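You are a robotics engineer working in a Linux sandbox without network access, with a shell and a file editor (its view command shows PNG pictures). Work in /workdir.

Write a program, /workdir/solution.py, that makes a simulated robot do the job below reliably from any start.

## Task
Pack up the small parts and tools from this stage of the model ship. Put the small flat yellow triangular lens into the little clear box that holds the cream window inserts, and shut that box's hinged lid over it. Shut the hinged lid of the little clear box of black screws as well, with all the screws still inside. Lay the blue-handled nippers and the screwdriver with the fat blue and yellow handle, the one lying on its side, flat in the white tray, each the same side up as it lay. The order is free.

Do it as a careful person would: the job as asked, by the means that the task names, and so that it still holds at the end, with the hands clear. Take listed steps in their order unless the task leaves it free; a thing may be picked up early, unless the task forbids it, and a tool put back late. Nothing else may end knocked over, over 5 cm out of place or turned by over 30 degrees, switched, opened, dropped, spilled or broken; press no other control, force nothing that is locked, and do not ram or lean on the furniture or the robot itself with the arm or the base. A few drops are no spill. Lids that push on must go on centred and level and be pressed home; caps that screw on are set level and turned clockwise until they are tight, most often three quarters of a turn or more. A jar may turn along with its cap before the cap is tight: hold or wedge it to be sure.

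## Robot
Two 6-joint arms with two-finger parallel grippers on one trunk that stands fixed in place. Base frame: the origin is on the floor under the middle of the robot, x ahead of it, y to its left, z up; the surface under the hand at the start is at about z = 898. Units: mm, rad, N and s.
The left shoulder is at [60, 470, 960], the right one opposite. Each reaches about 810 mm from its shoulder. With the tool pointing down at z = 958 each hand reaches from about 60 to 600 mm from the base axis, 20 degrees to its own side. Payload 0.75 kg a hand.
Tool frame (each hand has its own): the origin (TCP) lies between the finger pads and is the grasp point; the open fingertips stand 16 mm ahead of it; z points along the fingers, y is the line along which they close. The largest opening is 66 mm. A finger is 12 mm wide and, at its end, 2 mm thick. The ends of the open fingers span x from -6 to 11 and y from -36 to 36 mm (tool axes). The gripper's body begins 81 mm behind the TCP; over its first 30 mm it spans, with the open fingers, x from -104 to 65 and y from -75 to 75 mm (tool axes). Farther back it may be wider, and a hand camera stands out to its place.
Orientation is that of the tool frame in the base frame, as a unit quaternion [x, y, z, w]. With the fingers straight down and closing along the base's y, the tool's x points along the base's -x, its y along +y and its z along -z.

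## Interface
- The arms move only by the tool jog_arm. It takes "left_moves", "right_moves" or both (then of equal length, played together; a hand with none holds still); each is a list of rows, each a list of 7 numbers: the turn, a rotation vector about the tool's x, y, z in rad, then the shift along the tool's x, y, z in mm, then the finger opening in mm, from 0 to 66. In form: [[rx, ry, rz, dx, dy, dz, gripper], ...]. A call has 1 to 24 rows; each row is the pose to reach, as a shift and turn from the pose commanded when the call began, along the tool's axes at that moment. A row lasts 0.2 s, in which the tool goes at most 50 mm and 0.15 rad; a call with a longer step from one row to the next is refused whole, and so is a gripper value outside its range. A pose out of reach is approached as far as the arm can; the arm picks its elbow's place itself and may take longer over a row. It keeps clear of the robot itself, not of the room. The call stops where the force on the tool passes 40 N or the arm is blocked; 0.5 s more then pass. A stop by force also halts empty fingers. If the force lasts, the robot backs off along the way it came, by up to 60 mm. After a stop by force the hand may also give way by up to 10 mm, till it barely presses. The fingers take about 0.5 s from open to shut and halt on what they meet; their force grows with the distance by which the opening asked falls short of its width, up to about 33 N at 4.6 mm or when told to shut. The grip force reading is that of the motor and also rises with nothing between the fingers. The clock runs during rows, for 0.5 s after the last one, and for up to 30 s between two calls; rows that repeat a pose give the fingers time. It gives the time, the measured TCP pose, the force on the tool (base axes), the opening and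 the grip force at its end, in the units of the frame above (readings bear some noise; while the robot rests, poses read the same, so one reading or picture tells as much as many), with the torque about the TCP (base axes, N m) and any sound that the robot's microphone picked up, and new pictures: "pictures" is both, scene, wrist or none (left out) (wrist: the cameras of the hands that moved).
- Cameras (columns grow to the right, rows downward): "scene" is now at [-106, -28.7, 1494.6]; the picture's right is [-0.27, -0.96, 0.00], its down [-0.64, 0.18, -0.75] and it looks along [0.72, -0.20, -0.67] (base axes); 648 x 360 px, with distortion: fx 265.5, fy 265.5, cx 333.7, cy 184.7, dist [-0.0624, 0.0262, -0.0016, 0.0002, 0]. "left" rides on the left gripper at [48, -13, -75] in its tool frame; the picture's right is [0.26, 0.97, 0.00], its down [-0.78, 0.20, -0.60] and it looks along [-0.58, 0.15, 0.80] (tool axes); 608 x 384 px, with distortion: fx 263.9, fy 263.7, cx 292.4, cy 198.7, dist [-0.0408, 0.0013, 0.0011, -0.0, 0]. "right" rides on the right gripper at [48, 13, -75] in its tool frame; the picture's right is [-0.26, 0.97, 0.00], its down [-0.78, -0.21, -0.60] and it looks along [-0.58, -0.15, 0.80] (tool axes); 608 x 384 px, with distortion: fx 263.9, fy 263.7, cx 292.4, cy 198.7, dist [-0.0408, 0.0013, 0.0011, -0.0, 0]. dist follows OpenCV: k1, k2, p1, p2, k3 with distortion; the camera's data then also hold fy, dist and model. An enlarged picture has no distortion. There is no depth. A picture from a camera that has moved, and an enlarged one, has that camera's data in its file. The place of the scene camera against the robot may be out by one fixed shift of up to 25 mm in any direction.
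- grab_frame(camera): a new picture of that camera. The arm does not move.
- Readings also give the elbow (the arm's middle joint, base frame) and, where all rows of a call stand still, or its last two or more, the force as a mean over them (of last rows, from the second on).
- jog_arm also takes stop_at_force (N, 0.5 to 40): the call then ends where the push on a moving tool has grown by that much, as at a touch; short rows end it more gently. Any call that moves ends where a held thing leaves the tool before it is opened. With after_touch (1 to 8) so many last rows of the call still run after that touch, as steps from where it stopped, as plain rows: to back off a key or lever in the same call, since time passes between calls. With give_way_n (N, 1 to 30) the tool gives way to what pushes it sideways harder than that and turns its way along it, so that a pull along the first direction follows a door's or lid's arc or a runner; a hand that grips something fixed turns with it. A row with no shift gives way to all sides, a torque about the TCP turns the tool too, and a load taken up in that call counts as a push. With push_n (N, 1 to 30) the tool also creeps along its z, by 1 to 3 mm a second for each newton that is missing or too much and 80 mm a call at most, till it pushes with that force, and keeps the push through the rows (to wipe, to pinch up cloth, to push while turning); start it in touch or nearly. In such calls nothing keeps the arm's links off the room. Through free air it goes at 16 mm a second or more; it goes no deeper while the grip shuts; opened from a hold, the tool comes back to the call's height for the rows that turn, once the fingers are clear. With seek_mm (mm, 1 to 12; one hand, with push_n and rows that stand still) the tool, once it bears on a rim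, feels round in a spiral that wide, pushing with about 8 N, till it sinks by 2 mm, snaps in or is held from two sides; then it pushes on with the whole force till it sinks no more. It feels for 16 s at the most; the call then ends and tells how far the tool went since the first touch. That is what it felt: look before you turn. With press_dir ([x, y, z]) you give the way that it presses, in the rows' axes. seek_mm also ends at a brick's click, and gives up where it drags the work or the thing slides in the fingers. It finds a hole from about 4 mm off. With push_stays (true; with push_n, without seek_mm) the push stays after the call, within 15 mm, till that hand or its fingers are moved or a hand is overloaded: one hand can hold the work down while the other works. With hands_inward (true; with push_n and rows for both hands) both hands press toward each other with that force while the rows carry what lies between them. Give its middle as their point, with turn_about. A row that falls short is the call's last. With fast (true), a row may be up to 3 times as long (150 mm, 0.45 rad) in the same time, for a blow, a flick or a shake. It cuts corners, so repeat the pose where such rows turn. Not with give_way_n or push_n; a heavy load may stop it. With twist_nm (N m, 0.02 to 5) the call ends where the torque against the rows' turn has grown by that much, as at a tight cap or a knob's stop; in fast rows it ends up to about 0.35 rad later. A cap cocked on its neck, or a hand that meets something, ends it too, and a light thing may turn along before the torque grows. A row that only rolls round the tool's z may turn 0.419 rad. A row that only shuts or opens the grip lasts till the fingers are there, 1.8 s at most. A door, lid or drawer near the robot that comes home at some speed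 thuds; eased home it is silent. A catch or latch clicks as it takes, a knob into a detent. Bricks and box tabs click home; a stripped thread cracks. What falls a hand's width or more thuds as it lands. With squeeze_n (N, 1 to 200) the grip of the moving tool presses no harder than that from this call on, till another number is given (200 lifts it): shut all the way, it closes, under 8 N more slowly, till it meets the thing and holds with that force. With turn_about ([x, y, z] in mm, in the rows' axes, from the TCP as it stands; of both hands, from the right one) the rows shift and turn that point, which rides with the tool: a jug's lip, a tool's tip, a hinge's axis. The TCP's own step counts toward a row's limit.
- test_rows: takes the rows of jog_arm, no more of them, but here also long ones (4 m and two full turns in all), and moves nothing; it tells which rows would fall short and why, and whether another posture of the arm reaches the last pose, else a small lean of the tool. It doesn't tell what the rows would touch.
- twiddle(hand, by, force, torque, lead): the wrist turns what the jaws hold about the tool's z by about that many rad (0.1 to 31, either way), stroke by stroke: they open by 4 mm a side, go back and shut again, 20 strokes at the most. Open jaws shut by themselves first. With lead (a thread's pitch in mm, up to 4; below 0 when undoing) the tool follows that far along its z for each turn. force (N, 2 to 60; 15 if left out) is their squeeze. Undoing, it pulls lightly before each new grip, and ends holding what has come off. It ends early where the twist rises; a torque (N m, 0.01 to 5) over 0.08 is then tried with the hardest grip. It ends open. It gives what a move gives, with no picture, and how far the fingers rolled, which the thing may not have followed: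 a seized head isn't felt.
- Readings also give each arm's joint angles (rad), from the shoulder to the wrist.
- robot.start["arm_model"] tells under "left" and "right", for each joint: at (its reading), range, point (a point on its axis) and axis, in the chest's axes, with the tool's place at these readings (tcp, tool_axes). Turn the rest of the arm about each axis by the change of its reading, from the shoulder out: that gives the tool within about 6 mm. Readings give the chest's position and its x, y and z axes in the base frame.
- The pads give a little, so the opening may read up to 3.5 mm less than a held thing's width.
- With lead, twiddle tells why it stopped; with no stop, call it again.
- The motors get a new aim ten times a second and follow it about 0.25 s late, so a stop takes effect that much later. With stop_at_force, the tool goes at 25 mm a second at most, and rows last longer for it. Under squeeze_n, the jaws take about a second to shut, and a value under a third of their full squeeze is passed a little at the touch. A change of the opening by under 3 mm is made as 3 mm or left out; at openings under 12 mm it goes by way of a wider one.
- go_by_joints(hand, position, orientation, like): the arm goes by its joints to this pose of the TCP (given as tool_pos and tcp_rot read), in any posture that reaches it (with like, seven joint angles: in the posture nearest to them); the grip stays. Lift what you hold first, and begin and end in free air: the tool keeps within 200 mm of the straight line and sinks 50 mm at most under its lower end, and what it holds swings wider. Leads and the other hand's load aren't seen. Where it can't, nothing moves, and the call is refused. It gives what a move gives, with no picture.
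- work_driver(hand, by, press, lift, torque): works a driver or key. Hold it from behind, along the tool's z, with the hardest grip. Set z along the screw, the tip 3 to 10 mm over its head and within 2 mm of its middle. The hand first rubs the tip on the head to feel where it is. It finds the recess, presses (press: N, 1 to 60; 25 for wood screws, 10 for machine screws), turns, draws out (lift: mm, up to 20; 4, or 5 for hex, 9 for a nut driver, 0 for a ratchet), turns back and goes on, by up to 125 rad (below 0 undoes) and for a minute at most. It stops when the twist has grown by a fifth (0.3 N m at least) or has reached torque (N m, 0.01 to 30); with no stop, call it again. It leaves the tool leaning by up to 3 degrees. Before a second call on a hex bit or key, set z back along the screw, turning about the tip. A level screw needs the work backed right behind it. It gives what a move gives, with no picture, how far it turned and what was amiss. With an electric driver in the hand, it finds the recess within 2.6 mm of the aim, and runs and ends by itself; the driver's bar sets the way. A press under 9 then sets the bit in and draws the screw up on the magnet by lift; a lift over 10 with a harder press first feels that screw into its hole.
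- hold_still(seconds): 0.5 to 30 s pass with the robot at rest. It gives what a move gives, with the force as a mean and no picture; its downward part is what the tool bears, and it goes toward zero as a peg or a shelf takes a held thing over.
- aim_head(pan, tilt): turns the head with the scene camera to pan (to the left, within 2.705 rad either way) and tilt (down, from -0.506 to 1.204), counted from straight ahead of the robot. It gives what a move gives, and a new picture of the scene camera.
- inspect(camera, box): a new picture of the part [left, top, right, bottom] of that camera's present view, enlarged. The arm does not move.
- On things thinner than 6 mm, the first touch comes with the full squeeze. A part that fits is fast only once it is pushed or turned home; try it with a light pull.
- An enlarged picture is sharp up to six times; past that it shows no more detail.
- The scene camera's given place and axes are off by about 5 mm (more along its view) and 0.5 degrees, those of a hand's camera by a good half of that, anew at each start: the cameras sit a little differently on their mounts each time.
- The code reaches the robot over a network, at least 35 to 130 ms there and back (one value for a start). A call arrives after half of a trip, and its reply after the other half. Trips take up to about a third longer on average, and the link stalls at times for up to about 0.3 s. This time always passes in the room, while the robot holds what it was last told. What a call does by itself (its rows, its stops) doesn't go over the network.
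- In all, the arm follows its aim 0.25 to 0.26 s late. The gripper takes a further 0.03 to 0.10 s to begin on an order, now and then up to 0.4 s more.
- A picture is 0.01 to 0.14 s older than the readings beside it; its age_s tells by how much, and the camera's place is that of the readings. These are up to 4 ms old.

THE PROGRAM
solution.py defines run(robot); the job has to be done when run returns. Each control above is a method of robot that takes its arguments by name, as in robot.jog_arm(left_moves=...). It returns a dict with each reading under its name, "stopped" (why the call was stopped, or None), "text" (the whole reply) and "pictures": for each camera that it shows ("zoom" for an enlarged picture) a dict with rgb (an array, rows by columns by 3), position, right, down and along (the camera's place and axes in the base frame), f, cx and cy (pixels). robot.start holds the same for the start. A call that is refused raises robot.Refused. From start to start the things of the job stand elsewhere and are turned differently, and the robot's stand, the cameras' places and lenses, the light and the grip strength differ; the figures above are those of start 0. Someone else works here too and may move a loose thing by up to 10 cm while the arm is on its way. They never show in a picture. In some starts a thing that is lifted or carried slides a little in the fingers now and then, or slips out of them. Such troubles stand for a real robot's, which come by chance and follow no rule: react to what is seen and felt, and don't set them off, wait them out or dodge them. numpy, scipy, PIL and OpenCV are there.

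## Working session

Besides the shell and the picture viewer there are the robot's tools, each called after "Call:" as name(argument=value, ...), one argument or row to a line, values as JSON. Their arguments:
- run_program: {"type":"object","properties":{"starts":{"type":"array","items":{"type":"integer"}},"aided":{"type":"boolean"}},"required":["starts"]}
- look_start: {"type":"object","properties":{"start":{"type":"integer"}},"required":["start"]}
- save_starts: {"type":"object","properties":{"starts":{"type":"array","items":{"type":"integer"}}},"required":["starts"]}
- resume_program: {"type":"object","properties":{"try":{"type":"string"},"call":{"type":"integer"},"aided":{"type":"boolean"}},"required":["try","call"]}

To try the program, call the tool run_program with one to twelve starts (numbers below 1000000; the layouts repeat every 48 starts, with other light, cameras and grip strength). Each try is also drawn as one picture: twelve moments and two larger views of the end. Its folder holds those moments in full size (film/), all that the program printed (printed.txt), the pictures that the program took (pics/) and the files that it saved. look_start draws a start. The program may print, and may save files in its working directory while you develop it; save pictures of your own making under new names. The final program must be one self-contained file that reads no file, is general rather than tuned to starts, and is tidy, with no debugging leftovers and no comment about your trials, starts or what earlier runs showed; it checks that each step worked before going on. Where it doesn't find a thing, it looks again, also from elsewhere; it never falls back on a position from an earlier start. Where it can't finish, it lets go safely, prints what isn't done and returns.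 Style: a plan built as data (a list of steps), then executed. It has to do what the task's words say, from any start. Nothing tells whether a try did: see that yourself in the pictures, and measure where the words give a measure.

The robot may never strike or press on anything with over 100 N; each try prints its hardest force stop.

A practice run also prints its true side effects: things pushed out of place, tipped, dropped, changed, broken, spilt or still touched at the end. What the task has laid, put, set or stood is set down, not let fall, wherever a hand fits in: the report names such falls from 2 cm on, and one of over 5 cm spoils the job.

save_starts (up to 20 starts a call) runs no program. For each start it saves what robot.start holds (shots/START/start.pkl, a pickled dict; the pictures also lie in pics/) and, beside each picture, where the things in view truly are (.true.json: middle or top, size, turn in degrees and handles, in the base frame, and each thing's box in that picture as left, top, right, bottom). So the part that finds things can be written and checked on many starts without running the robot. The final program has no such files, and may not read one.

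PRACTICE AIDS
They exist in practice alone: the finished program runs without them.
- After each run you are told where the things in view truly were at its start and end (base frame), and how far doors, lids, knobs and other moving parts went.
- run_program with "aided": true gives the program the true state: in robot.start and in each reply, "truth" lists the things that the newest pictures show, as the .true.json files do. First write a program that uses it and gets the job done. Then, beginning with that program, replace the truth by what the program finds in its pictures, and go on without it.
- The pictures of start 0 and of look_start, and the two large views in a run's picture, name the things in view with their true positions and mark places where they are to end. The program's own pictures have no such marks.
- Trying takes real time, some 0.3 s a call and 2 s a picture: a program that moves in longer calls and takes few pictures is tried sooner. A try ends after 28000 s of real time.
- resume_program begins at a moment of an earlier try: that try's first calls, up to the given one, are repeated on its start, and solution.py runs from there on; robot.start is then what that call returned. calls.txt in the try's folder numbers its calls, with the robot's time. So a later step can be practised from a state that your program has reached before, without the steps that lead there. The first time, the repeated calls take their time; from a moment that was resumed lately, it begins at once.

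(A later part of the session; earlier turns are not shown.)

```bash
cd /workdir && cat src/g_things.py src/h_cell.py
```

```text
# ---------------------------------------------------------------- the things of the job

Grasp = collections.namedtuple("Grasp", "point closing width depth")    # depth: of the fingertips under the point


class Thing:
    SURE = 0.55                             # the least support at which it counts as found

    def __init__(self, name, shape):
        self.name, self.shape, self.pose = name, shape, None

    def readings(self, guess, views):
        """Ways to lay the thing on the views near the guess: (support, the thing's attributes)."""
        pose = fit(self.shape, guess, views)
        return [(support(self.shape, pose, views), {"pose": pose})]

    def glances(self, guess, views):
        """The same for views from a hand, which show only a part of a thing that is known."""
        return self.readings(guess, views)

    def find(self, views, floor, near=None, glance=False):
        """Seeks it so near its last place, or everywhere; floor tells how high things lie at a point."""
        area = AREA if near is None else (self.pose.p[:2] - near, self.pose.p[:2] + near)
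        guesses = candidates(self.shape, views, *area, 8 if near is None else 3)
        guesses = [guess.shifted(UP * floor(guess(self.shape.skin.mean(0)))) for guess in guesses]
        readings = []
        for guess in guesses if near is None else [self.pose] + guesses:
            showing = [view for view in views if view.sees(guess(self.shape.skin)).mean() > 0.1]
            readings += (self.glances if glance else self.readings)(guess, showing) if showing else []
        self.score, state = max(readings, key=lambda reading: reading[0], default=(0.0, None))
        if self.score > self.SURE:
            vars(self).update(state)
        return self.score > self.SURE

    @property
    def skin(self):
        return self.pose(self.shape.skin)


class Lens(Thing):
    SQUEEZE, LEAN_COST, GIVE = 15, 2.0, 5

    def readings(self, guess, views):
        """Its sides are so alike that each way round is tried, and either face up."""
        readings = []
        for face, third in itertools.product((1, -1), range(3)):
            shape = lens_shape(face)
            pose = fit(shape, guess @ Pose(R=about("z", third * 2 * np.pi / 3)), views)
            alone = 1 - 3 * share(views, "blue", pose(loop(18, 18, 12, 1)))
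            readings.append((support(shape, pose, views) * alone, {"pose": pose, "shape": shape}))
        return readings

    def grasps(self):
        """One finger on a corner, the other square across from it on a side."""
        corners = self.shape.parts[0][1][:3]
        for k in range(3):
            corner, a, b = np.roll(corners, k, axis=0)
            across = a + (b - a) * ((corner - a) @ (b - a)) / ((b - a) @ (b - a)) - corner
            yield Grasp(corner + across / 2 + UP, np.arctan2(across[1], across[0]), np.linalg.norm(across), 1.0)


class Nippers(Thing):
    SQUEEZE, LEAN_COST, GIVE = 200, 1.0, 22

    def grasps(self):
        yield Grasp(np.array([31.0, 0, 4.3]), np.pi / 2, 46.0, 4.3)


class Driver(Thing):
    SQUEEZE, LEAN_COST, GIVE = 200, 1.0, 5

    def grasps(self):
        yield Grasp(np.array([-28.0, 0, 12.2]), np.pi / 2, 24.4, 9.0)


class Box(Thing):
    def __init__(self, name, case, mark):
        super().__init__(name, case.shape())
        self.case, self.mark, self.angle, self.clicked = case, mark, None, False

    def ways(self, pose):
        """The four ways round that its square rim allows, the nearest to the last one first."""
        ways = [pose @ Pose(R=about("z", k * np.pi / 2)) for k in range(4)]
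        return sorted(ways, key=lambda way: abs((self.pose or pose).to(way)[5]))

    def as_shut(self, pose, views):
        """The rims of box and lid then run side by side, so the fit starts from several places."""
        shut = self.case.shape(0.0)
        fits = [fit(shut, self.ways(pose)[0].shifted([x, y, 0]), views, searches=(2.5, 1.5))
                for x, y in itertools.product((-2.5, 0, 2.5), repeat=2)]
        return max(((support(shut, each, views), each) for each in fits), key=lambda pair: pair[0])

    def readings(self, guess, views):
        pose = fit(self.shape, guess, views)
        rim = support(self.shape, pose, views)
        if rim < 0.4:
            return []
        lids = [(support(self.case.lid_shape(angle), way, views), angle, way)
                for way in self.ways(pose) for angle in np.radians(np.arange(15, 180, 3))]
        lid, angle, way = max(lids, key=lambda each: each[0])
        shut, shut_pose = self.as_shut(pose, views)
        found = [(shut - 0.05, 0.0, shut_pose)] + ([] if self.clicked else [(min(rim, lid + 0.15), angle, way)])
        return [(score * min(1.0, 0.3 + self.mark(self.case, way, angle, views)), {"pose": way, "angle": angle})
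                for score, angle, way in found]

    def glances(self, guess, views):
        pose = self.ways(fit(self.shape, guess, views))[0]
        score, pose = self.as_shut(pose, views) if self.angle == 0 else (support(self.shape, pose, views), pose)
        return [(score - min(0.01 * np.linalg.norm(pose.p - self.pose.p), 0.15), {"pose": pose})]

    @property
    def skin(self):
        return self.pose(self.case.shape(self.angle).skin)


def has_inserts(case, pose, angle, views):
    light = share(views, "light", pose(plate(21, 21, 6, 2)))
    return light / 0.1 if light < 0.6 else 0.0


def has_label(case, pose, angle, views):
    return share(views, "light", (pose @ case.lid(angle))(plate(17, 9, 4, 2) - [0, case.half + 2, 0])) / 0.3


# ---------------------------------------------------------------- the robot at its bench

OVER = 85.0                                 # fingertips so high pass over everything


def hover(pose, height=OVER):
    """The pose, drawn back along the fingers till their tips are so high."""
    return pose.shifted(pose.R[:, 2] * (BENCH + height - pose(TIP)[2]) / pose.R[2, 2])


def tips_at(point, axes):
    return Pose(point - axes @ TIP, axes)


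def room(pose, opening, obstacles):
    """The least gap (mm, up to 15) between the hand and the obstacles, or the bench for all but the fingers."""
    skin = hand_skin(round(opening))
    points = pose(skin)
    over_bench = points[skin[:, 2] < -20, 2].min() - BENCH - 3
    return min(obstacles.query(points, distance_upper_bound=15)[0].min(), over_bench, 15)


def crowding(gap):
    """What it costs to pass so near."""
    return np.inf if gap < 2.2 else 0.5 * max(10 - gap, 0) ** 2


def cheapest(options, further):
    """The best of the options (cost, choice), once the further cost of a choice, which is slow to get, is added."""
    best = (np.inf, None)
    for cost, choice in sorted(options, key=lambda option: option[0]):
        if cost >= best[0]:
            break
        total = cost + further(choice)
        if total < best[0]:
            best = (total, choice)
    return best


class Cell:
    """The arms, the map of the bench and what is known of the things on it."""

    def __init__(self, robot):
        self.robot = robot
        self.arms = [Arm(robot, "left"), Arm(robot, "right")]
        self.lens = Lens("yellow lens", lens_shape())
        self.window_box = Box("box of window inserts", Case(26.5, 15, 4.7), has_inserts)
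        self.screw_box = Box("box of screws", Case(24.5, 16, 0.7), has_label)
        self.nippers = Nippers("nippers", nippers_shape())
        self.driver = Driver("screwdriver", driver_shape())
        self.tray = Thing("tray", tray_shape())
        self.things = [self.tray, self.window_box, self.screw_box, self.lens, self.nippers, self.driver]
        self.missing = list(self.things)
        self.working = None                 # the one arm that is out of its parking place

    def calibrate(self):
        for arm in self.arms:
            arm.jump(parked(arm))
        self.fix = Pose()
        self.whole = View(self.robot.aim_head(pan=0.0, tilt=0.85)["pictures"]["scene"])
        tiles = self.tiles()
        self.bench, sightings = BenchMap(tiles), []
        for arm in self.arms:
            arm.jump(Pose([330, 300 * arm.side, 1080], tool_axes(np.pi / 2)))
            sightings.append(sight_bench(arm, self.bench))
            arm.go([parked(arm)], speed=200)
        self.fix = calibrate(self.arms, sightings, tiles[0].pose) @ tiles[0].pose.inv()
        self.whole, *tiles = (view.posed(self.fix @ view.pose) for view in [self.whole] + tiles)
        self.bench = BenchMap(tiles)
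        for thing in self.things:
            thing.find(tiles, self.floor_for(thing))

    # -- looking

    def look(self, arm):
        """A picture from the hand, which also keeps the arm's model true."""
        view = arm.view()
        found = self.bench.locate(view, (3, 0.01))
        if found:
            arm.learn(found[0], found[3])
        return view.posed(arm.camera_at(arm.q))

    def zoom(self, point):
        """An enlarged picture of the scene camera about the point."""
        middle, size = self.whole.project(point), self.whole.size * self.whole.f[0] / 1250
        box = np.clip(np.r_[middle - size / 2, middle + size / 2], 0, np.tile(self.whole.size, 2))
        view = View(self.robot.inspect(camera="scene", box=[int(b) for b in box])["pictures"]["zoom"])
        return view.posed(self.fix @ view.pose)

    def tiles(self):
        return [self.zoom(at_height(xy, 0)) for xy in TILES]

    def floor(self, point):
        """How high a thing lies at this point: in the tray, on the inserts or on the bench."""
        for holder, inside, height in ((self.tray, (77, 57), TRAY_FLOOR), (self.window_box, (25, 25), INSERTS)):
            if holder.pose and np.all(np.abs(holder.pose.inv()(point)[:2]) < inside):
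                return height
        return 0.0

    def floor_for(self, thing):
        holders = {self.lens: (TRAY_FLOOR, INSERTS), self.nippers: (TRAY_FLOOR,), self.driver: (TRAY_FLOOR,)}
        return lambda point: self.floor(point) * (self.floor(point) in holders.get(thing, ()))

    def survey(self):
        """With the arms out of the way, finds each thing anew: where it was, or else anywhere."""
        self.park()
        views, tiles, self.missing = [], [], []
        for thing in self.things:
            if thing.pose and not any(view.sees(thing.skin).all() for view in views):
                views.append(self.zoom(thing.skin.mean(0)))
            if not (thing.pose and thing.find(views, self.floor_for(thing), near=25) and thing.score > 0.7):
                tiles = tiles or self.tiles()
                if not thing.find(tiles, self.floor_for(thing)):
                    self.missing.append(thing)

    def need(self, *things):
        """Seeks what the scene camera doesn't show with the hands' cameras, from above."""
        places = itertools.product((330, 470), (0, 170, 330), self.arms)
        for x, y, arm in sorted(places, key=lambda place: place[2].name):
            lost = [thing for thing in things if thing in self.missing]
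            if not lost:
                return
            pose = tips_at(at_height((x, y * arm.side), 130), tool_axes(np.pi / 2 - 0.6 * arm.side * (y < 100), x / 1500))
            if arm.strain([pose]) < np.inf:
                self.bring(arm, pose)
                view = self.look(arm)
                self.missing = [thing for thing in self.missing
                                if not (thing in lost and thing.find([view], self.floor_for(thing)))]
        if any(thing in self.missing for thing in things):
            raise Trouble("can't find the " + " or the ".join(thing.name for thing in things if thing in self.missing))

    def glance(self, arm, thing, near=20):
        """Brings a thing's pose up to date from the hand; it must be there, if enough of its place is in sight."""
        view = self.look(arm)
        in_sight = len(edges(thing.shape, thing.pose, view, 2.5)[0])
        if in_sight > 20 and not thing.find([view], self.floor_for(thing), near, glance=True):
            raise Trouble(f"the {thing.name} isn't where it was")

    def obstacles(self, *but):
        skins = [thing.skin for thing in self.things if thing.pose and thing not in but]
        return cKDTree(np.vstack(skins + [np.zeros((1, 3))]))

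    # -- moving

    def rise(self, arm):
        """Draws the hand back along its fingers till it is over everything."""
        if arm.tool(TIP)[2] < BENCH + OVER - 8:
            arm.follow([hover(arm.tool)], speed=80)

    def park(self):
        if self.working:
            self.rise(self.working)
            self.working.go([parked(self.working)], speed=200)
            self.working = None

    def bring(self, arm, pose):
        """Takes this hand, empty and open, to a pose over the things."""
        if self.working is not arm:
            self.park()
        self.working = arm
        self.rise(arm)
        arm.opening = 66.0
        arm.go([pose], speed=200, within=3)
```

```bash
cd /workdir && cat src/i_lids.py src/j_carry.py src/k_plan.py; cat exp/setup.py exp/spy2.py exp/devwrap.py
```

```text
# ---------------------------------------------------------------- shutting a lid

LEANS = np.radians(np.arange(-30, 41, 5))
CLOSINGS = np.arange(24) * np.pi / 12


def behind_lid(box, axes, angle, inset=12.0, gap=0.0):
    """The pose at which the shut fingers are that gap from the back of the lid, so far in from its free edge."""
    case, lid = box.case, box.pose @ box.case.lid(angle)
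    pose = tips_at(lid([0, inset - case.reach, 0]), axes)
    hand = (lid.inv() @ pose)(hand_skin(0))
    over = (np.abs(hand[:, 0]) < case.half + 2) & (hand[:, 1] > -case.reach - 2) & (hand[:, 1] < 0)
    return pose.shifted(lid.R[:, 2] * (case.LID + gap - hand[over, 2].min()))


def plan_push(cell, box):
    """The arm and the tool's axes for it, best with the camera over the box."""
    def poses(axes):
        start = behind_lid(box, axes, box.angle, gap=12)
        return [hover(start), start, behind_lid(box, axes, box.angle / 2), behind_lid(box, axes, 0.0, 7)]

    def further(choice):
        arm, axes = choice
        return arm.strain(poses(axes)) + crowding(min(room(pose, 0, obstacles) for pose in poses(axes)))
    obstacles = cell.obstacles(box)
    options = [(np.degrees(abs(lean)) + 10 + 10 * axes[:, 0] @ box.pose.R[:, 1], (arm, axes))
               for arm, lean, closing in itertools.product(cell.arms, LEANS, CLOSINGS)
               for axes in [tool_axes(closing, lean)]
               if arm.strain([tips_at(box.pose([0, 0, 25]), axes)]) < np.inf]
    cost, choice = cheapest(options, further)
    if not choice:
        raise Trouble(f"no hand gets at the lid of the {box.name}")
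    return choice


def shut_lid(cell, box):
    """Pushes the lid over from behind, along its arc, and presses its free edge till it clicks."""
    cell.need(box)
    arm, axes = plan_push(cell, box)
    cell.bring(arm, hover(behind_lid(box, axes, 0.0, 30)))
    cell.glance(arm, box)
    arm.heard, arm.opening = "", 0.0
    if box.angle > 0:
        arm.go([hover(behind_lid(box, axes, box.angle, gap=12))], speed=100)
        arm.grip(0.0)
        arm.go([behind_lid(box, axes, box.angle, gap=12)], speed=60, within=2.5)
        cell.glance(arm, box)
        for part in np.array_split(np.linspace(box.angle, 0.15, 14), 3):
            if arm.follow([behind_lid(box, axes, angle) for angle in part], speed=30):
                raise Trouble(f"the lid of the {box.name} didn't give way")
            if part[-1] > 0.3:
                cell.glance(arm, box, near=10)
    else:
        arm.grip(0.0)
    home = behind_lid(box, axes, 0.0, 7)
    arm.go([home.shifted(9 * UP)], speed=40, within=2)
    for depth in range(-3, 17, 2):
        clicked = "click" in arm.heard
        if arm.follow([home.shifted(-depth * UP)], speed=25) or (clicked and depth > 0):
            break
    box.angle, box.clicked = 0.0, "click" in arm.heard
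    cell.rise(arm)
    if not box.clicked:
        raise Trouble(f"the lid of the {box.name} didn't click")


def is_shut(cell, box):
    return box.clicked and box.angle == 0 and box not in cell.missing


# ---------------------------------------------------------------- moving a thing

CARRY = 32.0                                # things are carried low: so high is their underside
Pick = collections.namedtuple("Pick", "arm grasp flip lean")


def gripping(thing, pick):
    """The tool's pose for that pick. Leaning fingers reach lowest with one corner, which goes to a thin thing."""
    grasp = pick.grasp
    axes = tool_axes(thing.pose.yaw + grasp.closing + pick.flip, pick.lean)
    corner = np.clip(pick.lean / 0.25, -1, 1) * 3.4 * (grasp.depth < 2)
    pose = Pose(thing.pose(grasp.point) - axes @ (TIP + [corner, 0, 0]), axes)
    lowest = pose([[-1, 0, 16], [8.7, 0, 16]])[:, 2].min()
    return pose.shifted(axes[:, 2] * (thing.pose(grasp.point)[2] - grasp.depth - lowest) / axes[2, 2])


def lifted(pose, held):
    """The pose raised till the held thing, given by its skin in the tool's frame, is at the height for carrying."""
    return pose.shifted(UP * (BENCH + CARRY - pose(held)[:, 2].min()))


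def route(arm, start, end, held, opening, obstacles):
    """A level way between two poses, straight or round an open lid, that turns about the upright: (cost, poses)."""
    spin = np.arctan2(end.R[1, 1], end.R[0, 1]) - np.arctan2(start.R[1, 1], start.R[0, 1])
    side = np.cross(UP, end.p - start.p) / (np.linalg.norm((end.p - start.p)[:2]) + 1e-6)

    def way(spin, via):
        tilt = rotvec((about("z", spin) @ start.R).T @ end.R)
        line = along([start.p, *via, end.p], 20)
        steps = np.linspace(0, 1, max(len(line), int(abs(spin) / 0.25) + 2))
        places = np.array([np.interp(steps, np.linspace(0, 1, len(line)), axis) for axis in line.T]).T
        return [Pose(p, about("z", t * spin) @ start.R @ turn(t * tilt)) for t, p in zip(steps, places)]

    def further(poses):
        strain = arm.strain(poses)
        return strain if strain == np.inf else strain + crowding(min(
            min(room(pose, opening, obstacles), obstacles.query(pose(held), distance_upper_bound=15)[0].min())
            for pose in poses))
    vias = [[]] + [[end.p + 75 * heading(a)] for a in np.arange(8) * np.pi / 4]
    vias += [[start.p + 90 * side * s, end.p + 90 * side * s] for s in (1, -1)]
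    vias += [[start.p + UP * (OVER - CARRY), end.p + UP * (OVER - CARRY)]]
    options = [(abs(angle) + 8 * len(via) + 60 * any(p[2] > start.p[2] + 40 for p in via), way(angle, via))
               for angle in (wrap(spin), wrap(spin) - np.copysign(2 * np.pi, wrap(spin))) for via in vias]
    return cheapest(options, further)


def plan_place(arm, thing, start, hold, opening, places, obstacles):
    """The best of the places for a thing so held: (cost, (the tool's pose there, the way to it))."""
    held, ways = hold(thing.shape.skin), {}

    def further(pose):
        cost = crowding(min(room(pose, opening, obstacles), room(hover(pose, 45), opening, obstacles)))
        if cost < np.inf:
            trip, ways[pose] = route(arm, lifted(start, held), lifted(pose, held), held, opening, obstacles)
            return cost + trip
        return cost
    options = [(cost + arm.strain([pose, lifted(pose, held), hover(pose)]), pose) for cost, pose in places(hold)]
    cost, pose = cheapest(sorted(options, key=lambda option: option[0])[:40], further)
    return cost, (pose, ways.get(pose))


def plan_pick(cell, thing, places):
    """The pick from which one of the places is reached best: (cost, pick)."""
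    obstacles = cell.obstacles(thing)

    def further(pick):
        pose, opening = gripping(thing, pick), pick.grasp.width + 10
        cost = crowding(min(room(hover(pose, height), opening, obstacles) for height in (pose(TIP)[2] - BENCH, 30, 60)))
        if cost == np.inf:
            return cost
        return cost + plan_place(pick.arm, thing, pose, pose.inv() @ thing.pose, opening, places, obstacles)[0]
    best = (np.inf, None)
    for arm in cell.arms:
        picks = [Pick(arm, *each) for each in itertools.product(thing.grasps(), (0, np.pi), LEANS)]
        options = [(thing.LEAN_COST * np.degrees(abs(pick.lean)) + arm.strain([hover(pose), pose, pose.shifted(CARRY * UP)]), pick)
                   for pick in picks for pose in [gripping(thing, pick)]]
        options = [option for option in sorted(options, key=lambda option: option[0])[:12] if option[0] < best[0]]
        best = min(best, cheapest(options, further), key=lambda option: option[0])
    return best


def holds(arm, thing, grasp):
    return grasp.width - thing.GIVE < arm.width < grasp.width + 3


def take(cell, thing, pick):
    """Looks twice on the way down, grips the thing and lifts it; gives its pose in the tool's frame."""
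    arm, pose = pick.arm, gripping(thing, pick)
    cell.bring(arm, hover(pose))
    for height in (thing.skin[:, 2].max() - BENCH + 14, None):
        cell.glance(arm, thing)
        picks = [pick._replace(grasp=grasp, flip=flip) for grasp in thing.grasps() for flip in (0, np.pi)]
        pick = min(picks, key=lambda each: np.linalg.norm(pose.to(gripping(thing, each))[3:]))
        pose = gripping(thing, pick)
        if room(pose, pick.grasp.width + 10, cell.obstacles(thing)) < 2:
            raise Trouble(f"there is no room for the fingers at the {thing.name}")
        if height:
            arm.opening = pick.grasp.width + 10
            arm.go([hover(pose, height + 12), hover(pose, height)], speed=80, within=1.5)
    if pose(TIP)[2] > thing.pose.p[2] + 2.9 + 2 * abs(pick.lean):
        arm.go([pose], speed=40, within=1.2)
    else:
        arm.go([hover(pose, pose(TIP)[2] - BENCH + 5)], speed=40, within=0.8)
        dbg('gap',arm.set_down(pose))
    dbg('at grasp',pose.to(arm.tool))
    arm.grip(0.0, squeeze_n=thing.SQUEEZE)
    arm.send([arm.command] * 4)
    dbg('width',arm.width,pick.grasp.width)
    if not holds(arm, thing, pick.grasp):
        raise Trouble(f"the fingers missed the {thing.name}")
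    hold = arm.tool.inv() @ thing.pose
    hold = hold.shifted([0, -hold(pick.grasp.point)[1], 0])
    arm.go([arm.tool.shifted(5 * UP), lifted(pose, hold(thing.shape.skin))], speed=50)
    return pick, pose, hold


def move(cell, thing, pick, places, holder):
    arm = pick.arm
    pick, origin, hold = take(cell, thing, pick)
    opening = pick.grasp.width + 8
    cell.look(arm)
    cost, (pose, way) = plan_place(arm, thing, origin, hold, opening, places, cell.obstacles(thing))
    if not pose:
        raise Trouble(f"there is no way to the place for the {thing.name}")
    arm.go(way, speed=100, within=3)
    if holder:
        before = holder.pose
        cell.glance(arm, holder)
        pose = holder.pose @ before.inv() @ pose
    if not holds(arm, thing, pick.grasp):
        raise Trouble(f"the {thing.name} slipped out")
    arm.go([lifted(pose, hold(thing.shape.skin)), pose.shifted(5 * UP)], speed=50, within=1.2)
    dbg('place gap',arm.set_down(pose, 3.0), pose.to(arm.tool))
    cell.look(arm)
    arm.grip(opening)
    thing.pose = lying(*(arm.tool @ hold).p[:2], (arm.tool @ hold).yaw)
    thing.pose = thing.pose.shifted(UP * cell.floor_for(thing)(thing.skin.mean(0)))
    arm.follow([arm.tool.shifted(6 * UP), hover(arm.tool.shifted(6 * UP), 45)], speed=50)
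    cell.look(arm)


def put(cell, thing, holder, places):
    cell.need(thing, holder)
    cost, pick = plan_pick(cell, thing, places)
    dbg(thing.name, cost, pick and (pick.arm.name, np.degrees(pick.lean), pick.flip))
    if not pick:
        raise Trouble(f"no hand can take the {thing.name} to the {holder.name}")
    move(cell, thing, pick, places, holder)


def put_lens(cell):
    box = cell.window_box

    def places(hold):
        for lean, closing, front in itertools.product(LEANS[::2], CLOSINGS, (2, 7)):
            pose = tips_at(box.pose([0, -front, 0]), tool_axes(closing, lean))
            lowest = pose(np.vstack([hold(cell.lens.shape.skin), [[-1, 0, 16], [8.7, 0, 16]]]))[:, 2].min()
            tilt = np.degrees(np.arccos(np.clip((pose @ hold).R[2, 2], -1, 1)))
            yield tilt + 0.3 * np.degrees(abs(lean)) + front, pose.shifted(UP * (BENCH + INSERTS + 1.5 - lowest))
    put(cell, cell.lens, box, places)


def in_box(cell):
    lens, box = cell.lens, cell.window_box
    return not {lens, box} & set(cell.missing) and np.abs(box.pose.inv()(lens.skin)[:, :2]).max() < box.case.half + 1


def put_nippers(cell):
    def places(hold):
        for yaw in (0, np.pi):
            yield 0.0, cell.tray.pose @ Pose(TRAY_FLOOR * UP, about("z", yaw)) @ Pose([-45, 0, 0]) @ hold.inv()
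    put(cell, cell.nippers, cell.tray, places)


def put_driver(cell):
    def places(hold):
        yield 0.0, cell.nippers.pose @ Pose([45, 0, 0], about("z", np.pi)) @ hold.inv()
    put(cell, cell.driver, cell.tray, places)


def in_tray(cell, thing):
    return not {thing, cell.tray} & set(cell.missing) and np.all(np.abs(cell.tray.pose.inv()(thing.skin)[:, :2]) < (78.5, 58.5))


# ---------------------------------------------------------------- the plan

Step = collections.namedtuple("Step", "name do done after", defaults=[None])

PLAN = [
    Step("shut the box of screws", lambda cell: shut_lid(cell, cell.screw_box),
         lambda cell: is_shut(cell, cell.screw_box)),
    Step("put the lens in the box of inserts", put_lens, in_box),
    Step("shut the box of inserts", lambda cell: shut_lid(cell, cell.window_box),
         lambda cell: is_shut(cell, cell.window_box), after=in_box),
    Step("lay the nippers in the tray", put_nippers, lambda cell: in_tray(cell, cell.nippers)),
    Step("lay the screwdriver in the tray", put_driver, lambda cell: in_tray(cell, cell.driver)),
]


def run(robot):
    cell = Cell(robot)
    cell.calibrate()
    cell.survey()
    for step in PLAN:
        for attempt in range(2):
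            if step.done(cell):
                break
            try:
                step.do(cell)
            except Trouble as trouble:
                print(f"{step.name}: {trouble}")
                if cell.working:
                    cell.working.grip(min(cell.working.width + 15, 66))
            cell.survey()
    for step in PLAN:
        if not step.done(cell):
            print("not done:", step.name)
def keepcal(c): _LOG.append(('cal',dict(errors=[a.errors for a in c.arms],fix=(c.fix.p,c.fix.R)),{}))
def keep(a,v,tag):
    T=a.tool
    _LOG.append(('view',dict(tag=tag,h=a.name,rgb=v.rgb,clear=v.clear,f=v.f,c=v.centre,dist=v.dist,p=v.pose.p,R=v.pose.R,tp=T.p,tR=T.R,w=a.width,errors=a.errors),{}))
def _wrap():
    look,zoom,survey,cal,find,go=Cell.look,Cell.zoom,Cell.survey,Cell.calibrate,Thing.find,Arm.go
    def l(s,a):
        v=look(s,a); keep(a,v,'h%d'%s.robot.n); return v
    def z(s,p):
        v=zoom(s,p)
        if hasattr(s,'bench'): keep(s.arms[0],v,'z%d'%s.robot.n)
        return v
    def su(s):
        survey(s); dbg('== survey',s.robot.n,'missing',[t.name for t in s.missing])
    def c(s):
        cal(s); keepcal(s)
    def f(s,views,floor,near=None,glance=False):
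        p=s.pose; r=find(s,views,floor,near,glance)
        d=p.to(s.pose) if p else np.zeros(6)
        if glance or not r or not p or np.abs(d[:2]).max()>1.5 or s.score<0.7:
            dbg(' glance' if glance else ' find',s.name[-8:],near,'%.2f'%s.score,s.pose and (s.pose.p-[0,0,BENCH]).round(1),s.pose and round(np.degrees(s.pose.yaw)),'d',d[:2].round(1),round(np.degrees(d[5]),1),'lid %d'%np.degrees(s.angle) if getattr(s,'angle',None) is not None else '')
        return r
    Cell.look,Cell.zoom,Cell.survey,Cell.calibrate,Thing.find=l,z,su,c,f
_wrap()


# ---- development only
import pickle as _pk, builtins as _bi, traceback as _tb
_LOG=[]; _OUT=open('out.txt','w')
def dbg(*a):
    _bi.print(*a,file=_OUT); _OUT.flush()
class _Spy:
    def __init__(s,robot):
        s._r=robot; s.start=robot.start; s.Refused=robot.Refused; s.n=0; _LOG.append(('start',{},dict(robot.start)))
    def __getattr__(s,name):
        f=getattr(s._r,name)
        def g(**k):
            r=f(**k); s.n+=1; _LOG.append((name,k,r)); return r
        return g
_run=run
def run(robot):
    np.set_printoptions(precision=2,suppress=True,linewidth=190)
    try: _run(_Spy(robot))
    except Exception: dbg(_tb.format_exc()); print(_tb.format_exc()[-600:])
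    finally: _pk.dump(_LOG,open('log.pkl','wb'))
```

Call:
run_program(
  starts=[0,1],
)

```text
start 0: the program ran to its end; ended at 490 s after 321 calls; force stops 0; side effects: parts tray was pushed out of place; picture: runs/011_start0/film.png
truly, at the start (base frame, mm): yellow lens middle [396.0, 116.0, 898.0], turned 36.0 degrees; window box middle [477.0, 83.0, 905.0], turned 158.0 degrees; window box lid middle [463.0, 47.0, 939.0], turned to 105.0 degrees (shut 0.0, open 150.0); screw box lid middle [477.0, -110.0, 938.0], turned to 105.0 degrees (shut 0.0, open 178.0); sprue nippers middle [560.0, -130.0, 902.0], turned -90.0 degrees; parts tray top [480.0, -260.0, 900.0], turned 0.0 degrees; cross-head screwdriver middle [371.0, -170.0, 910.0], turned -17.0 degrees; screw box middle [440.0, -110.0, 905.0], turned -90.0 degrees; window insert middle [458.0, 75.0, 903.0], turned -28.0 degrees; window insert middle [470.0, 70.0, 903.0], turned -63.0 degrees; window insert middle [477.0, 85.0, 903.0], turned -113.0 degrees; window insert middle [481.0, 97.0, 903.0], turned -27.0 degrees; window insert middle [485.0, 64.0, 903.0], turned -69.0 degrees; nipper handle middle [515.0, -139.0, 901.0], turned to -0.0 degrees (shut 0.0, open 16.0); parts tray middle [480.0, -260.0, 907.0], turned 0.0 degrees; strip of black tape middle [599.0, -261.0, 900.0], turned -90.0 degrees
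truly, at the end (base frame, mm): yellow lens middle [480.0, 93.0, 905.0], turned 102.0 degrees; window box middle [479.0, 88.0, 905.0], turned 156.0 degrees; window box lid middle [479.0, 88.0, 916.0], turned to -0.0 degrees (shut 0.0, open 150.0); screw box lid middle [437.0, -108.0, 917.0], turned to -0.0 degrees (shut 0.0, open 178.0); sprue nippers middle [554.0, -191.0, 901.0], turned -94.0 degrees; parts tray top [473.0, -323.0, 900.0], turned -16.0 degrees; cross-head screwdriver middle [534.0, -192.0, 910.0], turned 86.0 degrees; bridge deck middle [398.0, 613.0, 907.0], turned -90.0 degrees; parts tray middle [473.0, -323.0, 907.0], turned -16.0 degrees; small screw middle [421.0, -124.0, 903.0], turned 139.0 degrees; small screw middle [430.0, -124.0, 903.0], turned -31.0 degrees; water bottle cap middle [400.0, 810.0, 1051.0], turned -90.0 degrees; nipper handle middle [508.0, -197.0, 901.0], turned to -0.0 degrees (shut 0.0, open 16.0); small screw middle [429.0, -116.0, 903.0], turned 148.0 degrees; pipette middle [593.0, 408.0, 905.0], turned 8.0 degrees; small screw middle [442.0, -123.0, 903.0], turned -81.0 degrees
truly, parts that move: window box lid turns from 0 (shut) to 150 (open) degrees: 105 at the start, -0 to 105 on the way, -0 at the end; screw box lid turns from 0 (shut) to 178 (open) degrees: 105 at the start, -0 to 105 on the way, -0 at the end; nipper handle turns from 0 (shut) to 16 (open) degrees: -0 at the start, -0 to 16 on the way, -0 at the end; work light key slides from 0 (shut) to 1 (open) mm: -0 at the start, -0 to -0 on the way, -0 at the end; lamp remote key slides from 0 (shut) to 1 (open) mm: -0 at the start, -0 to -0 on the way, -0 at the end; tweezers leg turns from 0 (shut) to 5 (open) degrees: -0 at the start, -0 to -0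 on the way, -0 at the end
put the lens in the box of inserts: the yellow lens isn't where it was
lay the nippers in the tray: the fingers missed the nippers
lay the nippers in the tray: the fingers missed the nippers
not done: lay the nippers in the tray
not done: lay the screwdriver in the tray

start 1: the program ran to its end; ended at 484 s after 307 calls; force stops 0; side effects: none; picture: runs/011_start1/film.png
truly, at the start (base frame, mm): yellow lens middle [381.0, 66.0, 898.0], turned 81.0 degrees; window box middle [364.0, -34.0, 905.0], turned -90.0 degrees; window box lid middle [402.0, -34.0, 939.0], turned to 105.0 degrees (shut 0.0, open 150.0); screw box lid middle [427.0, -110.0, 938.0], turned to 105.0 degrees (shut 0.0, open 178.0); sprue nippers middle [478.0, -36.0, 901.0], turned -111.0 degrees; parts tray top [430.0, -260.0, 900.0], turned 0.0 degrees; cross-head screwdriver middle [321.0, -170.0, 910.0], turned -17.0 degrees; window insert middle [350.0, -21.0, 903.0], turned 78.0 degrees; window insert middle [363.0, -19.0, 903.0], turned 13.0 degrees; small screw middle [373.0, -126.0, 903.0], turned 139.0 degrees; window insert middle [350.0, -35.0, 903.0], turned 84.0 degrees; small screw middle [382.0, -126.0, 903.0], turned -31.0 degrees; small screw middle [374.0, -118.0, 903.0], turned -78.0 degrees; window insert middle [362.0, -34.0, 903.0], turned -1.0 degrees; small screw middle [381.0, -118.0, 903.0], turned 148.0 degrees; small screw middle [373.0, -110.0, 903.0], turned 164.0 degrees
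truly, at the end (base frame, mm): yellow lens middle [354.0, -31.0, 905.0], turned 150.0 degrees; window box middle [359.0, -33.0, 905.0], turned -90.0 degrees; window box lid middle [360.0, -33.0, 916.0], turned to -0.0 degrees (shut 0.0, open 150.0); screw box lid middle [379.0, -151.0, 917.0], turned to -0.0 degrees (shut 0.0, open 178.0); sprue nippers middle [498.0, -60.0, 902.0], turned -80.0 degrees; parts tray top [430.0, -260.0, 900.0], turned 0.0 degrees; cross-head screwdriver middle [480.0, -64.0, 911.0], turned -175.0 degrees; bridge deck middle [348.0, 613.0, 907.0], turned -90.0 degrees; parts tray middle [430.0, -260.0, 907.0], turned 0.0 degrees; small screw middle [364.0, -151.0, 903.0], turned 175.0 degrees; small screw middle [373.0, -152.0, 903.0], turned -59.0 degrees; white charging plug middle [526.0, 469.0, 900.0], turned 180.0 degrees; screw box middle [379.0, -151.0, 905.0], turned -112.0 degrees; small screw middle [384.0, -152.0, 903.0], turned -99.0 degrees; small screw middle [374.0, -144.0, 903.0], turned 141.0 degrees; small screw middle [365.0, -138.0, 903.0], turned 116.0 degrees
truly, parts that move: window box lid turns from 0 (shut) to 150 (open) degrees: 105 at the start, -0 to 105.1 on the way, -0 at the end; screw box lid turns from 0 (shut) to 178 (open) degrees: 105 at the start, -0 to 105 on the way, -0 at the end; work light key slides from 0 (shut) to 1 (open) mm: -0 at the start, -0 to -0 on the way, -0 at the end; lamp remote key slides from 0 (shut) to 1 (open) mm: -0 at the start, -0 to -0 on the way, -0 at the end; nipper handle turns from 0 (shut) to 16 (open) degrees: -0 at the start, -0 to 16 on the way, -0 at the end; tweezers leg turns from 0 (shut) to 5 (open) degrees: -0 at the start, -0 to -0 on the way, -0 at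 the end
lay the nippers in the tray: the fingers missed the nippers
lay the nippers in the tray: the right hand was held up: stopped in row 5 (right hand): the held thing left the tool; the commanded pose is now the measured one
not done: lay the nippers in the tray
not done: lay the screwdriver in the tray
```

```bash
cd /workdir && cat runs/011_start0/out.txt; echo ------; cat runs/011_start1/out.txt
```

```text
 find tray None 0.95 [ 478.8 -257.3    0. ] 0 d [0. 0.] 0.0 
 find  inserts None 0.90 [476.2  85.    0. ] 158 d [0. 0.] 0.0 lid 105
 find f screws None 0.92 [ 439.2 -107.7    0. ] -90 d [0. 0.] 0.0 lid 105
 find low lens None 0.97 [396.7 114.9   0. ] 36 d [0. 0.] 0.0 
 find nippers None 0.58 [537.4 -83.5   0. ] -88 d [0. 0.] 0.0 
 find ewdriver None 0.92 [ 370.7 -167.2    0. ] -17 d [0. 0.] 0.0 
 find nippers 25 0.59 [537.4 -82.9   0. ] -88 d [-0.1  0.6] 0.1 
 find nippers None 0.62 [537.1 -83.    0. ] -88 d [-0.3 -0.1] 0.1 
== survey 84 missing []
 glance f screws 20 0.90 [ 439.3 -107.6    0. ] -90 d [0.1 0.1] -0.2 lid 105
 glance f screws 10 0.82 [ 437.  -107.7    0. ] -90 d [-2.3 -0.1] 0.3 lid 105
 glance f screws 10 0.89 [ 436.6 -107.8    0. ] -90 d [-0.4 -0.1] -0.3 lid 105
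 find f screws 25 0.87 [ 436.8 -105.8    0. ] -90 d [0.2 2. ] -0.2 lid 0
== survey 112 missing []
yellow lens 31.250823615532717 ('left', np.float64(0.0), 0)
 glance low lens 20 0.99 [396.2 114.4   0. ] 36 d [-0.5 -0.5] 0.0 
 glance low lens 20 0.00 [396.2 114.4   0. ] 36 d [0. 0.] 0.0 
 find low lens 25 0.00 [396.2 114.4   0. ] 36 d [0. 0.] 0.0 
 find low lens None 0.96 [411.6 166.6   0. ] 44 d [15.4 52.2] 7.5 
== survey 136 missing []
yellow lens 30.77659306561736 ('left', np.float64(0.0), 0)
 glance low lens 20 0.99 [411.1 166.1   0. ] 44 d [-0.5 -0.5] 0.3 
 glance low lens 20 0.98 [411.1 165.9   0. ] 44 d [-0.1 -0.2] -0.1 
gap -0.3001231410944456
at grasp [ 1.16 -0.9  -0.3  -0.   -0.   -0.  ]
width 16.1 17.0
 glance  inserts 20 0.93 [476.4  85.2   0. ] 158 d [0.2 0.2] 0.1 lid 105
place gap -1.9633511708435663 [ 0.8  -0.32 -1.96 -0.    0.    0.  ]
== survey 171 missing []
 glance  inserts 20 0.94 [477.4  84.1   0. ] 158 d [0.1 0.2] 0.1 lid 105
 glance  inserts 20 0.86 [477.3  84.2   0. ] 158 d [-0.   0.1] -0.1 lid 105
 glance  inserts 10 0.88 [478.5  87.4   0. ] 156 d [1.2 3.3] -1.5 lid 105
 glance  inserts 10 0.87 [479.2  88.3   0. ] 156 d [0.7 0.9] -0.7 lid 105
 find low lens 25 0.85 [483.1  94.5   7. ] 106 d [1.4 5.4] -130.0 
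== survey 198 missing []
nippers 36.46081026122813 ('right', np.float64(29.999999999999996), 3.141592653589793)
 glance nippers 20 0.81 [537.9 -83.5   0. ] -89 d [-0.5  0.5] -0.1 
 glance nippers 20 0.74 [537.1 -82.7   0. ] -88 d [-0.8  0.8] 0.7 
gap 0.33390227778272674
at grasp [-0.3  -0.91  0.33 -0.   -0.    0.  ]
width 11.2 46.0
 find tray 25 0.95 [ 479.3 -285.6    0. ] 171 d [  0.4 -28.2] 171.0 
 find nippers 25 0.83 [ 533.1 -109.3    0. ] -89 d [ -4.  -26.6] -0.6 
== survey 218 missing []
nippers 29.09711635348196 ('right', np.float64(25.0), 3.141592653589793)
 glance nippers 20 0.83 [ 532.7 -108.7    0. ] -89 d [-0.4  0.5] 0.1 
 glance nippers 20 0.80 [ 532.6 -108.5    0. ] -89 d [-0.1  0.3] 0.1 
gap 0.4620546246211461
at grasp [ 0.88 -2.24  0.46  0.   -0.   -0.  ]
width 10.2 46.0
 find tray 25 0.38 [ 479.3 -285.6    0. ] 171 d [0. 0.] 0.0 
 find tray None 0.95 [ 472.2 -320.4    0. ] 164 d [ -7.  -34.8] -6.7 
 find nippers 25 0.79 [ 535.7 -143.     0. ] -94 d [  3.1 -34.6] -5.3 
== survey 253 missing []
screwdriver 13.628057242850355 ('right', np.float64(10.0), 0)
 glance ewdriver 20 0.91 [ 371.  -167.3    0. ] -17 d [ 0.2 -0.1] -0.1 
 glance ewdriver 20 0.92 [ 371.  -167.2    0. ] -17 d [0.1 0.1] 0.1 
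at grasp [-0.6   0.23 -0.79  0.    0.01  0.01]
width 22.6 24.4
place gap -1.2285470740738447 [ 0.34  0.12 -1.23  0.   -0.   -0.01]
 find nippers 25 0.80 [ 535.7 -145.     0. ] -94 d [ 0.1 -2. ] -0.4 
== survey 287 missing []
screwdriver 13.218891349817508 ('right', np.float64(-10.0), 3.141592653589793)
 glance ewdriver 20 0.92 [ 533.  -187.3    0. ] 86 d [-1.3  0.3] 1.0 
 glance ewdriver 20 0.92 [ 533.6 -187.5    0. ] 87 d [ 0.6 -0.1] 0.2 
at grasp [-0.17  0.67  0.54  0.   -0.   -0.  ]
width 22.6 24.4
place gap -1.2183865534252618 [ 0.12  0.62 -1.22  0.   -0.    0.  ]
== survey 321 missing []
------
 find tray None 0.93 [ 425.8 -261.4    0. ] 0 d [0. 0.] 0.0 
 find  inserts None 0.95 [359.6 -35.7   0. ] -90 d [0. 0.] 0.0 lid 105
 find f screws None 0.93 [ 385.8 -111.6    0. ] -90 d [0. 0.] 0.0 lid 105
 find low lens None 0.95 [379.2  62.8   0. ] 82 d [0. 0.] 0.0 
 find nippers None 0.79 [471.2   8.8   0. ] -112 d [0. 0.] 0.0 
 find ewdriver None 0.90 [ 317.2 -171.4    0. ] -17 d [0. 0.] 0.0 
== survey 74 missing []
 glance f screws 20 0.89 [ 385.9 -111.7    0. ] -90 d [ 0.1 -0.1] 0.0 lid 105
 glance f screws 20 0.66 [ 385.7 -112.     0. ] -90 d [-0.2 -0.3] -0.1 lid 105
 glance f screws 10 0.86 [ 384.  -111.7    0. ] -89 d [-1.6  0.3] 0.6 lid 105
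 glance f screws 10 0.86 [ 383.9 -111.5    0. ] -89 d [-0.2  0.2] 0.1 lid 105
== survey 100 missing []
yellow lens 37.991328574319965 ('left', np.float64(5.0), 0)
 glance low lens 20 0.97 [378.9  62.6   0. ] 82 d [-0.4 -0.2] -0.0 
 glance low lens 20 0.95 [378.8  62.6   0. ] 82 d [-0.1 -0. ] 0.3 
gap 0.7505431675975842
at grasp [ 0.56 -0.04  0.75 -0.01 -0.01 -0.  ]
width 16.2 17.0
 glance  inserts 20 0.94 [359.6 -35.8   0. ] -90 d [-0.  -0.1] -0.1 lid 105
place gap -4.579971188146487 [-0.06 -0.2  -4.58  0.   -0.   -0.01]
== survey 136 missing []
 glance  inserts 20 0.94 [359.6 -35.6   0. ] -90 d [0.  0.1] -0.1 lid 105
 glance  inserts 10 0.88 [356.8 -35.6   0. ] -90 d [-2.8 -0.1] 0.3 lid 105
 glance  inserts 10 0.92 [356.2 -35.5   0. ] -90 d [-0.6  0.1] -0.1 lid 105
 find low lens 25 0.89 [352.8 -30.9   7. ] -79 d [-4.2  0.7] 0.0 
== survey 162 missing []
nippers 26.21215305333555 ('right', np.float64(25.0), 3.141592653589793)
 glance nippers 20 0.91 [469.9   9.9   0. ] -111 d [-0.8  1.1] 0.7 
 glance nippers 20 0.90 [470.5   9.3   0. ] -111 d [ 0.5 -0.6] -0.5 
gap 0.546634968915555
at grasp [ 1.03 -0.15  0.55  0.   -0.   -0.  ]
width 23.7 46.0
 find f screws 25 0.44 [ 385.  -110.4    0. ] -89 d [0. 0.] 0.0 lid 0
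 find f screws None 0.88 [ 380.6 -144.     0. ] -122 d [ -4.4 -33.7] -32.6 lid 0
 find nippers 25 0.85 [465.8  -1.1   0. ] -113 d [ -4.7 -10.4] -2.2 
== survey 193 missing []
nippers 22.42354366737077 ('right', np.float64(20.0), 3.141592653589793)
 glance nippers 20 0.91 [465.3  -0.2   0. ] -113 d [-0.5  1. ] 0.5 
 glance nippers 20 0.89 [465.5  -1.    0. ] -113 d [ 0.2 -0.9] -0.5 
gap 0.659839317531123
at grasp [ 0.56  0.87  0.66  0.01 -0.    0.  ]
width 29.4 46.0
 find f screws 25 0.88 [ 375.5 -153.     0. ] -112 d [-5.1 -9. ] 10.1 lid 0
 find nippers 25 0.82 [465.5 -21.1   0. ] -79 d [  0.  -20.1] 34.6 
== survey 215 missing []
screwdriver 44.17037371437463 ('right', np.float64(14.999999999999998), 0)
 glance ewdriver 20 0.90 [ 317.4 -171.6    0. ] -17 d [ 0.2 -0.2] -0.2 
 glance ewdriver 20 0.92 [ 317.4 -171.4    0. ] -17 d [-0.1  0.2] 0.1 
at grasp [ 0.17  0.2   0.8   0.   -0.   -0.  ]
width 22.8 24.4
place gap 6.182687478091452 [ 0.89  0.87  6.18  0.01 -0.01  0.  ]
 find nippers 25 0.67 [465.6 -21.6   0. ] -79 d [ 0.  -0.5] -0.0 
 find nippers None 0.64 [465.5 -22.2   0. ] -79 d [-0.1 -0.6] 0.2 
 find ewdriver 25 0.75 [480. -58.   0.] 101 d [2.8 4.4] 0.2 
== survey 266 missing []
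screwdriver 65.36843707798414 ('right', np.float64(35.0), 0)
 glance ewdriver 20 0.71 [477.2 -57.3   0. ] 103 d [-2.7  0.7] 1.4 
 glance ewdriver 20 0.71 [476.9 -57.9   0. ] 103 d [-0.4 -0.6] 0.4 
at grasp [-0.77 -0.62 -1.68 -0.    0.    0.  ]
width 24.3 24.4
place gap 3.9873425173008172 [ 2.48  0.52  3.99  0.01 -0.01 -0.  ]
 find ewdriver 25 0.81 [477.6 -65.3   0. ] 102 d [-0.3 -1.6] 0.2 
== survey 307 missing []
```

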